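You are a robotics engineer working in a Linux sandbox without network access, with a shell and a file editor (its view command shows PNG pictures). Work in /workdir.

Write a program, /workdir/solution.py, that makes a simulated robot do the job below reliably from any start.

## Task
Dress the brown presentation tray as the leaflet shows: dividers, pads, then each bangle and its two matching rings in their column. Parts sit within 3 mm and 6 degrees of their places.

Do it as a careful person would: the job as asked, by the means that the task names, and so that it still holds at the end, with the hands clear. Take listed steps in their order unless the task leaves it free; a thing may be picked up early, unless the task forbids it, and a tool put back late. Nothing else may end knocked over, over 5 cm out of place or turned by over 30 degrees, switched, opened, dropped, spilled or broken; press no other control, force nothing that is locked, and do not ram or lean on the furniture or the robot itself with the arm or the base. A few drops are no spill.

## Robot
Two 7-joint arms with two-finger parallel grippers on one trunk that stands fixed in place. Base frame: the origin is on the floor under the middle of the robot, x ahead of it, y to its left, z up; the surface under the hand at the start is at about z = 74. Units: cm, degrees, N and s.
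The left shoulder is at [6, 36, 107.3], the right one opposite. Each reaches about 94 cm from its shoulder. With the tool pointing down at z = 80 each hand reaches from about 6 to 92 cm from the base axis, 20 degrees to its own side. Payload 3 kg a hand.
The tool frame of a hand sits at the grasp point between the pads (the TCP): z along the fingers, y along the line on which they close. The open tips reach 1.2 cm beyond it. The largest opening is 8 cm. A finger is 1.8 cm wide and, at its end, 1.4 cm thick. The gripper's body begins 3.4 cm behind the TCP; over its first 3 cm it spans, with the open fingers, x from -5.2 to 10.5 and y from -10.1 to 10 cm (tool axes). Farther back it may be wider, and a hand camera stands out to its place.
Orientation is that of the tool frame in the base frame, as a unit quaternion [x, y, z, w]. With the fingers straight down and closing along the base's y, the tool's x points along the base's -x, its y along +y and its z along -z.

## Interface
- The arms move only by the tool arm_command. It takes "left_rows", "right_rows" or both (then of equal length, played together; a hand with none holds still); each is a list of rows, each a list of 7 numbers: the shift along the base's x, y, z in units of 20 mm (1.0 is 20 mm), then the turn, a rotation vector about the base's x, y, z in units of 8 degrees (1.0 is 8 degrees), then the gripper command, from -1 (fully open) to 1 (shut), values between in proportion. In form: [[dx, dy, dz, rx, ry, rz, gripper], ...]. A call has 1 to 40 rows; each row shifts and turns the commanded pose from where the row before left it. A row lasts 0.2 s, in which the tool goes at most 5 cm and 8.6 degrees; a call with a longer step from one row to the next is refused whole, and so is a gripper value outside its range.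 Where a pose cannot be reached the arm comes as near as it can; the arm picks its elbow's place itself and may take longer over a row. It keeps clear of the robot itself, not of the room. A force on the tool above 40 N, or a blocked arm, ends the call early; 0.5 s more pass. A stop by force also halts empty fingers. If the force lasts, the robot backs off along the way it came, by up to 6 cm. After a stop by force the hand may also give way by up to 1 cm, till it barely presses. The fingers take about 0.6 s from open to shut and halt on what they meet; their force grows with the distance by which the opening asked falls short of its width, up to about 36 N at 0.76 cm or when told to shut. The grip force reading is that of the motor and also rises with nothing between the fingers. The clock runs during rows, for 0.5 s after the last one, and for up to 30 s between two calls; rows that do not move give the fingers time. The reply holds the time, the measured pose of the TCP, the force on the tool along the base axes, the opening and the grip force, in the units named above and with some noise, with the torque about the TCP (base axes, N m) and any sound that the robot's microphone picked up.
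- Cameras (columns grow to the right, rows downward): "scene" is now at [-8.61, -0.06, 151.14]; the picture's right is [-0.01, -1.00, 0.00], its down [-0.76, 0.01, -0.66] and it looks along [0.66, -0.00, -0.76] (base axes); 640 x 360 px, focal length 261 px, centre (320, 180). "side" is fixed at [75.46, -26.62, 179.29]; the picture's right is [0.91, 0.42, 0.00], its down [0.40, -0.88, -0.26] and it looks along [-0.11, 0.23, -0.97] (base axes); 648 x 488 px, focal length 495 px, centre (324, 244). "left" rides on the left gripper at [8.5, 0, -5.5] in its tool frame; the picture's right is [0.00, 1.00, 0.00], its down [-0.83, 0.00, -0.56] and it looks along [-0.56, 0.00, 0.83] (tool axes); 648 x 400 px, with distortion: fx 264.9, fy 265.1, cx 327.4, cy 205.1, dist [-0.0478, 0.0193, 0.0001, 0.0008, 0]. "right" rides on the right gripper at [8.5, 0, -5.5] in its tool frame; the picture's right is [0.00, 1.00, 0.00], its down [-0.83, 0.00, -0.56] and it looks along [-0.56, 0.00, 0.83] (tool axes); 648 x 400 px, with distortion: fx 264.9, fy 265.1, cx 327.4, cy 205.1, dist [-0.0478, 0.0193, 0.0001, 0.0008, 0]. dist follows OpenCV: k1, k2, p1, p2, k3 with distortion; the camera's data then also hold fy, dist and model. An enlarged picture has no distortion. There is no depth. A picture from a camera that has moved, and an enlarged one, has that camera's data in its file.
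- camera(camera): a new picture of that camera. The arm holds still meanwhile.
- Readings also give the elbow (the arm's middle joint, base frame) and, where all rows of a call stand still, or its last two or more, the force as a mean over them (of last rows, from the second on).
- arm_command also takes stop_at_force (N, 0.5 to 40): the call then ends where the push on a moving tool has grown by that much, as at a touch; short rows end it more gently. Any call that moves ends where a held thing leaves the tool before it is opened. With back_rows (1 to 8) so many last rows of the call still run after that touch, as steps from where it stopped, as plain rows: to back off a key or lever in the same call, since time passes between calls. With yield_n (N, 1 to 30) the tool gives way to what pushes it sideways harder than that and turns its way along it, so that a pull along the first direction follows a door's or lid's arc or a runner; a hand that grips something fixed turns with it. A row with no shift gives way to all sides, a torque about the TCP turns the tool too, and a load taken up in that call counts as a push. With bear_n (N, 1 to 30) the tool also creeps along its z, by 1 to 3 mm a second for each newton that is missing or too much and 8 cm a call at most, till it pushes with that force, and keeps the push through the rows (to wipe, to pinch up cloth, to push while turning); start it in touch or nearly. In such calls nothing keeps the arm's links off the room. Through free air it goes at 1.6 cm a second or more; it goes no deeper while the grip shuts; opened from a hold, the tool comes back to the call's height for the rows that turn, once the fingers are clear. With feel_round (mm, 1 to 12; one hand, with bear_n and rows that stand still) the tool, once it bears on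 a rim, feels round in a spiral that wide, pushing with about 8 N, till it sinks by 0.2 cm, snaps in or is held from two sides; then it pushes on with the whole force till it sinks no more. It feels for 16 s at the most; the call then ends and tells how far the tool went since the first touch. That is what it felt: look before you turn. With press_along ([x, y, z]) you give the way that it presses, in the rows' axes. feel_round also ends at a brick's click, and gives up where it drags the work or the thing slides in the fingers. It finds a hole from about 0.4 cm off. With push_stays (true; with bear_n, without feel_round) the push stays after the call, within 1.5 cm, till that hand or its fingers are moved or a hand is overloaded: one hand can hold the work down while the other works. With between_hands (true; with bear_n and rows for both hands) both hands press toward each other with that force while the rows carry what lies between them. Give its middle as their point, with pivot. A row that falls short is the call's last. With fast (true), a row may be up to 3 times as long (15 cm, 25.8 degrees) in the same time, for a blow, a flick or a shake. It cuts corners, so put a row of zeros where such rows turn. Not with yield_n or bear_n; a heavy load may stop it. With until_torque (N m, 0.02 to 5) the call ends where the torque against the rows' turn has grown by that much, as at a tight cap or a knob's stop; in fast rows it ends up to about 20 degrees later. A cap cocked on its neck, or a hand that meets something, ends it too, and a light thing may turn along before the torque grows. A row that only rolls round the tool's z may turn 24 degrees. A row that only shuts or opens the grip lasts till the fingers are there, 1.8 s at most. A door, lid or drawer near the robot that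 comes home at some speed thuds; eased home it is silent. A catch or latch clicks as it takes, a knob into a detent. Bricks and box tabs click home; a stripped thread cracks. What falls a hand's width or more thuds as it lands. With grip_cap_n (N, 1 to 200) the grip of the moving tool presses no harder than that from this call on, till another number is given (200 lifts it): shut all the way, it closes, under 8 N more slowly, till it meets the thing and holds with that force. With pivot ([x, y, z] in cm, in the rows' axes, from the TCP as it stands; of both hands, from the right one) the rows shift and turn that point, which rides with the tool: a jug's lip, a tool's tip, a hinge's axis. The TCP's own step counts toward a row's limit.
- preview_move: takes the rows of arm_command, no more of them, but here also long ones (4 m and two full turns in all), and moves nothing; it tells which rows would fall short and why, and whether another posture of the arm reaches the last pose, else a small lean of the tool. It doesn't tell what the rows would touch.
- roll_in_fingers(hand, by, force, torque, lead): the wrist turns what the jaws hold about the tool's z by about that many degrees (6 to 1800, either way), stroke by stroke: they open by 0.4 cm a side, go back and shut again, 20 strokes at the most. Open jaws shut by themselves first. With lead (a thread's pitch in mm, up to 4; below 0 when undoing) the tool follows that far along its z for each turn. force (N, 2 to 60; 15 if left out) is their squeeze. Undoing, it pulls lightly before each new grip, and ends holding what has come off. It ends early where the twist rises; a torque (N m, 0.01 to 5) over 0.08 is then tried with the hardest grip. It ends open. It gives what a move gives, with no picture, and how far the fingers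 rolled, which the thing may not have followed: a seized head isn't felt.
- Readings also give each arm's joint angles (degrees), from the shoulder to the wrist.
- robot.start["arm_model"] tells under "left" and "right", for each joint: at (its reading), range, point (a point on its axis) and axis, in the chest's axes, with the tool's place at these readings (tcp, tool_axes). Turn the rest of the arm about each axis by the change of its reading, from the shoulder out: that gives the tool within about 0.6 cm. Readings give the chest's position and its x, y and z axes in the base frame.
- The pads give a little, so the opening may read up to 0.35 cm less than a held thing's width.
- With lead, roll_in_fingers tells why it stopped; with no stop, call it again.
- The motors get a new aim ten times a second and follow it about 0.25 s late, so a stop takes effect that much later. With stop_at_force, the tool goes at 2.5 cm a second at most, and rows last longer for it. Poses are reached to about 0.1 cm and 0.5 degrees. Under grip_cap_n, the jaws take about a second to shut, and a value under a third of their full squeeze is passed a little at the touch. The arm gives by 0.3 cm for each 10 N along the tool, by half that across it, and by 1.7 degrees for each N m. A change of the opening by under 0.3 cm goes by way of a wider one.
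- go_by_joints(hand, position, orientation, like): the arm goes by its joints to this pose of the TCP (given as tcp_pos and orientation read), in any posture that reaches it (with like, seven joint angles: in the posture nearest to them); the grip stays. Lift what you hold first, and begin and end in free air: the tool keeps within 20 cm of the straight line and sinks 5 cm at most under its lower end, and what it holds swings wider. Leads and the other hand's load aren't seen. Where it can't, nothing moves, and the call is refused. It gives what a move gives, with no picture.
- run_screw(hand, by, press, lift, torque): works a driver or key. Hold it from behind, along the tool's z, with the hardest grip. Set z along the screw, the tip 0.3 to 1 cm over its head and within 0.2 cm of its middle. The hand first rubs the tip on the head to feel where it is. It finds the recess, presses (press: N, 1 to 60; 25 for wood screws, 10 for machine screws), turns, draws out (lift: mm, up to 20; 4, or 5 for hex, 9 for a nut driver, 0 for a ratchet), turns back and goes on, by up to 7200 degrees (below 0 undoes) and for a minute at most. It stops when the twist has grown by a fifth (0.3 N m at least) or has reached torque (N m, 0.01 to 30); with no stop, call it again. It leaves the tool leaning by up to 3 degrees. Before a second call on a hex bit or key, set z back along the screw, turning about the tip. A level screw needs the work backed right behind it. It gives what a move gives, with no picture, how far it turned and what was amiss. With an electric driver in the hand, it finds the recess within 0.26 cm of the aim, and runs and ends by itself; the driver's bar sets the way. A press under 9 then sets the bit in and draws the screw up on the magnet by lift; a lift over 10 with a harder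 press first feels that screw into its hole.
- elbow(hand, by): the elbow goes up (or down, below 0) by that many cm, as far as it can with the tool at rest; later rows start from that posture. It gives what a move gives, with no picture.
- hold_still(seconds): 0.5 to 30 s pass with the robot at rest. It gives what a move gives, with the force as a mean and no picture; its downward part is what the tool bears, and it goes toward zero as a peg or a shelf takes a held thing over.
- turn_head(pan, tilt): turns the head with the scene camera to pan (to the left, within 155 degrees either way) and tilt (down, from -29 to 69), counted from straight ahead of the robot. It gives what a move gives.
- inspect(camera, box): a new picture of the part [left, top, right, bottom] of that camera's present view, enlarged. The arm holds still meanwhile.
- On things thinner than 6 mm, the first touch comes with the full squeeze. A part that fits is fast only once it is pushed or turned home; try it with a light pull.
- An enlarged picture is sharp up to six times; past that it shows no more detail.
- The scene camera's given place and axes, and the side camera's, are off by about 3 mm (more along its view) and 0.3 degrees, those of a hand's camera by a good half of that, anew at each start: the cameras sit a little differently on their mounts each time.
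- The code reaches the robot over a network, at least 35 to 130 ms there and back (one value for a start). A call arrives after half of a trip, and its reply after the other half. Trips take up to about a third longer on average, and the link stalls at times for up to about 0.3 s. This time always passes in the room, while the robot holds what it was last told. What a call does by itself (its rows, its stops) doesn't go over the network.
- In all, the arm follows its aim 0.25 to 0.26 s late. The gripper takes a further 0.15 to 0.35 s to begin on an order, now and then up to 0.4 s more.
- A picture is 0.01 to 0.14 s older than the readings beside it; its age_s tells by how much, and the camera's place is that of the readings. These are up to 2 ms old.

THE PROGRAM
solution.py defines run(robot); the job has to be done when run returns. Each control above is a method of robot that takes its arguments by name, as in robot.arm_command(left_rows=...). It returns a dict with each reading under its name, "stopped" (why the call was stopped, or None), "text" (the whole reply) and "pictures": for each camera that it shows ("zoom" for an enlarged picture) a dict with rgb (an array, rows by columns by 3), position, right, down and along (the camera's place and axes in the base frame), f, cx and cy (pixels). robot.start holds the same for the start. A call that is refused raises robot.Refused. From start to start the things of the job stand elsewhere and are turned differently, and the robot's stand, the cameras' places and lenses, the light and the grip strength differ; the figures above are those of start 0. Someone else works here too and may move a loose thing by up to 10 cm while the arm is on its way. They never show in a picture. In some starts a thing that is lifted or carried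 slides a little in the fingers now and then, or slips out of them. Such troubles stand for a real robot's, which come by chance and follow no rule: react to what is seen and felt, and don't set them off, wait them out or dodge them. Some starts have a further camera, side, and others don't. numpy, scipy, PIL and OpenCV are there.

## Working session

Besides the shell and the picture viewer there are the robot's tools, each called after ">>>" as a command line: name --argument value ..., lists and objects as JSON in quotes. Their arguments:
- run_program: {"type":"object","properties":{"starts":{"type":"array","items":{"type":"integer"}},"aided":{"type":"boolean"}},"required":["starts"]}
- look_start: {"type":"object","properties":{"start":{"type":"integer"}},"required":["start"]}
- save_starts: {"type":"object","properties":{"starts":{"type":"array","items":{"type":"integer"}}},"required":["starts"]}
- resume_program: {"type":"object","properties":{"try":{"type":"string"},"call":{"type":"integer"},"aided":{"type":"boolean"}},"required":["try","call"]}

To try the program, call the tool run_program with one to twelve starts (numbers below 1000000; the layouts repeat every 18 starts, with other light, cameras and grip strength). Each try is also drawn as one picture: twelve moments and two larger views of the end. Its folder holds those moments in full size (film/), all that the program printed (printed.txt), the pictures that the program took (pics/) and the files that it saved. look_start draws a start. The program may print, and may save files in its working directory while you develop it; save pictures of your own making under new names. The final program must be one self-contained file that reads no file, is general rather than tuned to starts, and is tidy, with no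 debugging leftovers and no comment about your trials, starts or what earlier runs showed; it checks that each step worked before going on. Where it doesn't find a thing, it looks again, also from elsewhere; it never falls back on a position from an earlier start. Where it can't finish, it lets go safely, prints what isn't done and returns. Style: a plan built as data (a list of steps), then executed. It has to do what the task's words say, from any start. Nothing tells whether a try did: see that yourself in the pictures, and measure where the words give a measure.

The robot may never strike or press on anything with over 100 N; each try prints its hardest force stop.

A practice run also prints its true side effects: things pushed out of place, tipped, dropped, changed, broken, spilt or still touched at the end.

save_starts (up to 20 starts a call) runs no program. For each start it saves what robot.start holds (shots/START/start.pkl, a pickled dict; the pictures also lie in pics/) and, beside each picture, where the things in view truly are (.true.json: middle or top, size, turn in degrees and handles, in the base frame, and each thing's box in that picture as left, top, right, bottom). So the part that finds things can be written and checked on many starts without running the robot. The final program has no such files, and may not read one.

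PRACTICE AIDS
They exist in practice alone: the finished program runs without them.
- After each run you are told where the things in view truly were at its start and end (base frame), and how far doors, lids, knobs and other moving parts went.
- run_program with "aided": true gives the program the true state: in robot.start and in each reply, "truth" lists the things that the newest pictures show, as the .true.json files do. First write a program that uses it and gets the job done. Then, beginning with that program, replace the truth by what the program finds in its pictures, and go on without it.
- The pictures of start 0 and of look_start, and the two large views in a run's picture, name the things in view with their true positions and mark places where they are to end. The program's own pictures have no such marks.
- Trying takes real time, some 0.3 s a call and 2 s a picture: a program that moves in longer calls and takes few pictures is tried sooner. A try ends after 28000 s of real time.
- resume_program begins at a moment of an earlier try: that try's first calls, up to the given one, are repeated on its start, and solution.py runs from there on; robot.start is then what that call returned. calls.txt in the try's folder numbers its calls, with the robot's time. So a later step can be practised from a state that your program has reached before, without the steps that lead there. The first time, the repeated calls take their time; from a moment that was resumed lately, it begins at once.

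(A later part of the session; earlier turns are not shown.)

```bash
cd /workdir/dev && cat > e030.txt <<'EOF'
212:72.7 -5.0 76.7 -90;72.7 -1.3 76.7 -180;72.7 -8.8 76.7 -180;68.9 -5.0 77.1 -90;76.3 2.5 77.3;69.0 -12.5 77.5 90;76.4 -6.8 76.9;76.4 -3.2 76.9;76.4 2.5 77.1 -90;76.5 -12.5 77.3;76.5 -5.0 77.5 -90;68.9 0.6 76.9;68.8 4.2 76.9;76.5 -12.5 77.1 0;68.9 -5.0 77.3;68.8 2.4 77.5 90
213:67.8 4.6 76.7 -91;67.9 8.3 76.7 179;67.7 0.9 76.7 179;64.1 4.7 77.1 -91;71.5 12.1 77.3;63.8 -2.9 77.5 89;71.5 2.6 76.9;71.5 6.3 76.9;71.7 12.0 77.1 -91;71.3 -2.9 77.3;71.5 4.5 77.5 -91;64.3 10.4 76.9;64.2 14.1 76.9;71.3 -3.0 77.1 -92;63.9 4.7 77.3;64.2 12.2 77.5 -91
214:62.6 5.0 76.7 -90;62.6 8.8 76.7 180;62.6 1.3 76.7 180;58.8 5.1 77.1 90;66.4 12.5 77.3;66.4 5.1 77.5 -90;66.3 3.2 76.9;66.3 6.9 76.9;66.4 12.5 77.1 -90;66.4 -2.5 77.3;58.9 12.5 77.5 -90;58.9 10.7 76.9;59.0 14.3 76.9;66.3 -2.5 77.1 -90;58.7 5.0 77.3;58.9 -2.5 77.5 -90
215:72.8 5.2 76.7 -90;72.8 8.9 76.7 180;72.8 1.4 76.7 180;69.1 5.2 77.1 0;76.4 12.8 77.3;69.1 -2.3 77.5 90;76.5 3.4 76.9;76.5 6.9 76.9;76.5 12.7 77.1 -90;76.4 -2.2 77.3;69.1 12.6 77.5 -90;69.1 10.8 76.9;69.1 14.4 76.9;76.5 -2.3 77.1 180;69.0 5.3 77.3;76.6 5.1 77.5 -90
216:67.9 -0.1 76.7 -91;67.9 3.7 76.7 179;67.8 -3.8 76.7 179;64.1 0.1 77.1 179;71.7 7.4 77.3;64.0 -7.5 77.5 -91;71.6 -1.9 76.9;71.6 1.6 76.9;71.7 7.4 77.1 -91;71.4 -7.5 77.3;71.7 -0.1 77.5 89;64.3 5.8 76.9;64.3 9.3 76.9;71.5 -7.6 77.1 -91;64.1 0.0 77.3;64.3 7.5 77.5 -91
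217:77.3 5.2 76.7 -91;77.3 8.9 76.7 179;77.2 1.4 76.7 179;73.5 5.2 77.1 -91;81.0 12.6 77.3;73.4 -2.3 77.5 89;81.0 3.3 76.9;81.0 6.9 76.9;81.2 12.6 77.1 -1;80.8 -2.4 77.3;81.0 5.1 77.5 -91;73.6 10.9 76.9;73.6 14.5 76.9;80.9 -2.4 77.1 -91;73.5 5.2 77.3;73.6 12.7 77.5 -91
230:73.1 -4.7 76.7 -90;73.2 -0.9 76.7 180;73.1 -8.4 76.7 180;69.4 -4.6 77.1 -90;77.0 2.9 77.3;69.3 -12.2 77.5 90;76.7 -6.5 76.9;76.9 -2.9 76.9;77.0 2.9 77.1 -90;76.7 -12.2 77.3;76.8 -4.7 77.5 -90;69.3 1.0 76.9;69.3 4.6 76.9;76.9 -12.1 77.1 0;69.4 -4.7 77.3;69.4 2.9 77.5 90
231:67.9 5.1 76.7 -90;67.9 8.9 76.7 -180;67.9 1.4 76.7 -180;64.2 5.1 77.1 -90;71.6 12.6 77.3;64.2 -2.5 77.5 90;71.8 3.4 76.9;71.7 7.0 76.9;71.6 12.7 77.1 -89;71.6 -2.3 77.3;71.7 5.2 77.5 -90;64.3 10.8 76.9;64.2 14.4 76.9;71.7 -2.4 77.1 -90;64.1 5.2 77.3;64.2 12.6 77.5 -90
232:62.7 5.3 76.7 -90;62.7 9.1 76.7 180;62.7 1.5 76.7 180;58.9 5.3 77.1 90;66.4 12.8 77.3;66.4 5.2 77.5 -90;66.5 3.4 76.9;66.5 7.1 76.9;66.4 12.8 77.1 -90;66.3 -2.1 77.3;59.0 12.8 77.5 -90;58.9 11.0 76.9;59.1 14.6 76.9;66.5 -2.3 77.1 -90;58.9 5.3 77.3;58.9 -2.2 77.5 -91
233:72.7 5.7 76.7 -91;72.7 9.5 76.7 180;72.6 2.0 76.7 179;68.9 5.8 77.1 -1;76.4 13.2 77.3;68.8 -1.8 77.5 89;76.4 3.8 76.9;76.3 7.5 76.9;76.5 13.2 77.1 -91;76.2 -1.7 77.3;68.9 13.2 77.5 -90;68.9 11.3 76.9;69.0 15.0 76.9;76.3 -1.8 77.1 179;68.8 5.8 77.3;76.4 5.7 77.5 -90
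234:68.2 -0.2 76.7 -90;68.2 3.6 76.7 180;68.1 -3.9 76.7 180;64.4 -0.2 77.1 180;71.9 7.3 77.3;64.5 -7.8 77.5 -90;71.9 -2.1 76.9;72.0 1.4 76.9;71.9 7.2 77.1 -90;71.8 -7.8 77.3;72.0 -0.3 77.5 90;64.5 5.4 76.9;64.5 9.1 76.9;71.8 -7.7 77.1 -90;64.5 -0.2 77.3;64.5 7.3 77.5 -90
235:77.8 4.8 76.7 -90;77.8 8.6 76.7 180;77.7 1.1 76.7 180;74.1 4.8 77.1 -91;81.5 12.3 77.3;73.9 -2.7 77.5 90;81.5 3.1 76.9;81.7 6.5 76.9;81.6 12.3 77.1 0;81.3 -2.6 77.3;81.6 4.8 77.5 -90;74.1 10.6 76.9;74.2 14.2 76.9;81.5 -2.7 77.1 -90;74.0 4.8 77.3;74.2 12.4 77.5 -90
EOF
python check.py e030.txt | tee c030.txt; python ends.py 030; ls -la m1.png; cat ends.py
```

```text
212 tray 72.70 -5.03 0.3 | all places filled True | worst 1.2 mm (RP) | worst turn 0.3
213 tray 67.79 4.60 -1.5 | all places filled True | worst 2.6 mm (rB) | worst turn 0.5
214 tray 62.60 5.03 -0.1 | all places filled True | worst 1.6 mm (yB) | worst turn 0.1
215 tray 72.80 5.17 -0.0 | all places filled True | worst 2.0 mm (rB) | worst turn 0.0
216 tray 67.87 -0.06 -0.9 | all places filled True | worst 1.6 mm (gB) | worst turn 0.1
217 tray 77.27 5.16 -0.8 | all places filled True | worst 1.3 mm (rB) | worst turn 0.2
230 tray 73.13 -4.66 -0.5 | all places filled True | worst 1.8 mm (rR) | worst turn 0.5
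231 tray 67.91 5.13 0.2 | all places filled True | worst 1.6 mm (rR) | worst turn 0.8
232 tray 62.70 5.29 -0.1 | all places filled True | worst 1.8 mm (gB) | worst turn 0.9
233 tray 72.66 5.73 -0.6 | all places filled True | worst 1.8 mm (rR) | worst turn 0.6
234 tray 68.17 -0.18 -0.5 | all places filled True | worst 2.0 mm (RP) | worst turn 0.5
235 tray 77.78 4.83 -0.7 | all places filled True | worst 1.8 mm (gB) | worst turn 0.7
212 ['1.0 mm tilt 1 q 0.71', '1.3 mm tilt 2 q 0.59']
213 ['1.3 mm tilt 1 q 0.53', '1.0 mm tilt 6 q 0.53']
214 ['0.1 mm tilt 1 q 0.72', '1.0 mm tilt 2 q 0.79']
215 ['1.7 mm tilt 2 q 0.67', '0.4 mm tilt 1 q 0.78']
216 ['0.6 mm tilt 2 q 0.53', '0.2 mm tilt 4 q 0.52']
217 ['0.9 mm tilt 2 q 0.64', '1.2 mm tilt 2 q 0.75']
230 ['0.6 mm tilt 4 q 0.55', '0.6 mm tilt 4 q 0.57']
231 ['0.4 mm tilt 2 q 0.49', '0.4 mm tilt 2 q 0.60']
232 ['1.0 mm tilt 0 q 0.66', '0.7 mm tilt 2 q 0.66']
233 ['1.9 mm tilt 4 q 0.51', '1.6 mm tilt 4 q 0.51']
234 ['0.3 mm tilt 2 q 0.50', '1.9 mm tilt 1 q 0.68']
235 ['1.2 mm tilt 4 q 0.52', '1.6 mm tilt 5 q 0.57']
-rw-r--r-- 1 agent agent 1975077 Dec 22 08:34 m1.png
from lib import *
import sys,re
run=sys.argv[1]; ims=[]
for line in open(f'c{run}.txt'):
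    s,_,x,y,a=line.split()[:5]; T=pose([float(x),float(y),75.5],yaw=float(a))
    v=view_of(sorted(glob.glob(f'/workdir/runs/{run}_start{s}/pics/*_right.png'),key=lambda f:int(os.path.basename(f).split('_')[0]))[-1])
    px=v.project(apply(T,grid((-9,9),(-13,13),(0,4)))); lo=np.clip(px.min(0),0,None).astype(int); hi=px.max(0).astype(int)
    im=cv2.resize(v.rgb[lo[1]:hi[1],lo[0]:hi[0]],(430,340),interpolation=cv2.INTER_CUBIC).copy(); cv2.putText(im,s,(4,20),0,.7,(255,255,0),2); ims.append(im)
    # green rings, measured in the tray as it is fitted in the same picture
    plan=make_plan(); things=[Thing(st.kind,T@st.goal) for st in plan if st.kind not in DIVIDERS]
    F=refine(DIVIDED_TRAY,T,[v],(.4,.4,.4,.3,.3,.8),things).pose
    things={st.name:Thing(st.kind,F@st.goal) for st in plan}; out=[]
    for n in ('left green ring','right green ring'):
        f=refine(RING.shape,things[n].pose,[v],(.3,.3,.3,4,4,1),[t for k,t in things.items() if k!=n]+[Thing(TRAY,F)])
        out.append(f'{10*np.linalg.norm(f.pose[:3,3]-things[n].place):.1f} mm tilt {tilt_of(f.pose):.0f} q {f.quality:.2f}')
    print(s,out)
sheet(ims,cols=4)
```

View /workdir/dev/m1.png

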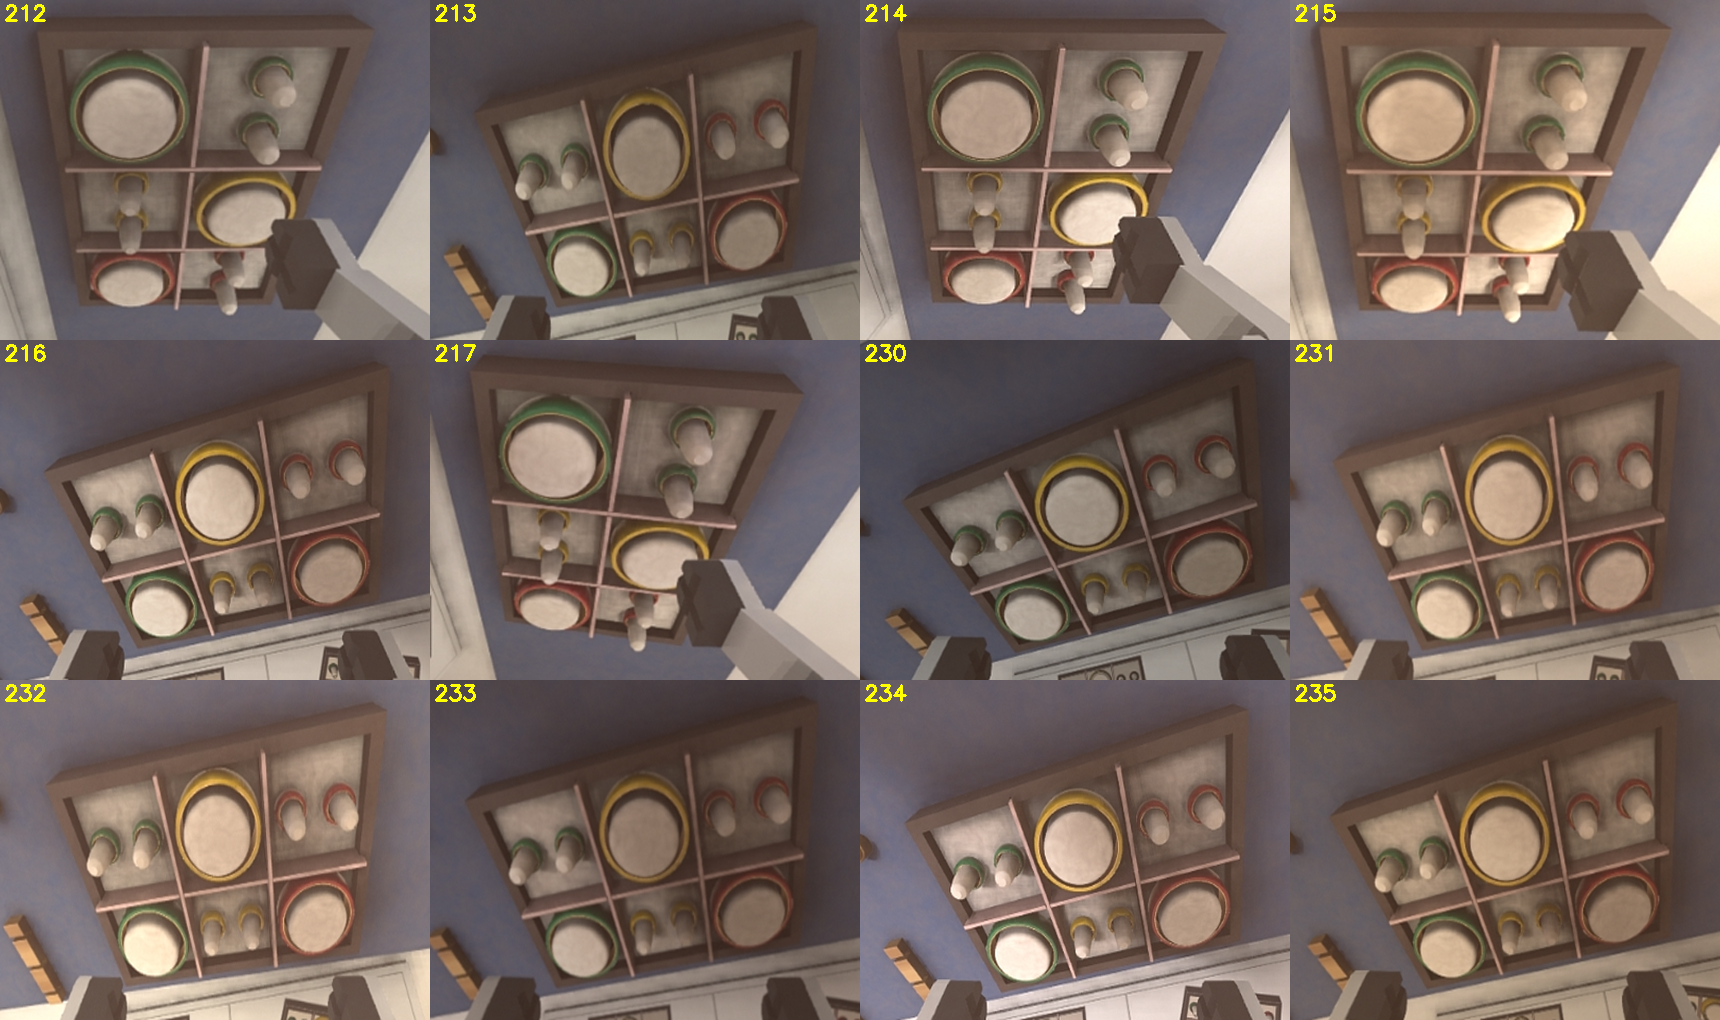

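```bash
cd /workdir && md5sum solution.py && grep -n -i -E "open\(|np\.load|pickle|imread|imwrite|truth|\btrial|start [0-9]|TODO|debug" solution.py; sed -n 1,30p solution.py; for s in 213 214 230 231 234; do echo "== $s"; cat runs/030_start$s/printed.txt; done
```

```text
29dad5fc4b0efa39ce4d7d8ef07453b7  solution.py
"""Dresses the presentation tray as the leaflet shows: dividers, pads, bangles, rings.

make_plan lists the steps, and run executes them. Things are found by fitting their outlines to the
pictures. Each step finds its part, grips it, measures how it sits in the fingers, feels it into its
place and checks it there; a step that fails is begun again from a new look.
"""

import itertools
from collections import namedtuple
from dataclasses import dataclass, field

import cv2
import numpy as np
from scipy.spatial import cKDTree
from scipy.spatial.transform import Rotation


# ------------------------------------------------------------------ poses (4 x 4; cm and degrees)

def turn(vector):
    return Rotation.from_rotvec(vector, degrees=True).as_matrix()


def turn_vector(matrix):
    return Rotation.from_matrix(matrix).as_rotvec(degrees=True)


def pose(place=(0, 0, 0), axes=None, yaw=0.0):
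    T = np.eye(4)
    T[:3, :3] = turn([0, 0, yaw]) if axes is None else axes
== 213
red bangle: the fingers met something on the way
The tray is dressed.
== 214
green bangle: it has left its place
The tray is dressed.
== 230
green bangle: the fingers met something on the way
The tray is dressed.
== 231
left short divider: stopped in row 13 (right hand): the held thing left the tool
middle bangle pad: stopped in row 11 (left hand): the held thing left the tool
yellow bangle: stopped in row 13 (left hand): the held thing left the tool
The tray is dressed.
== 234
green bangle: the fingers closed to 0.0 cm
The tray is dressed.
```

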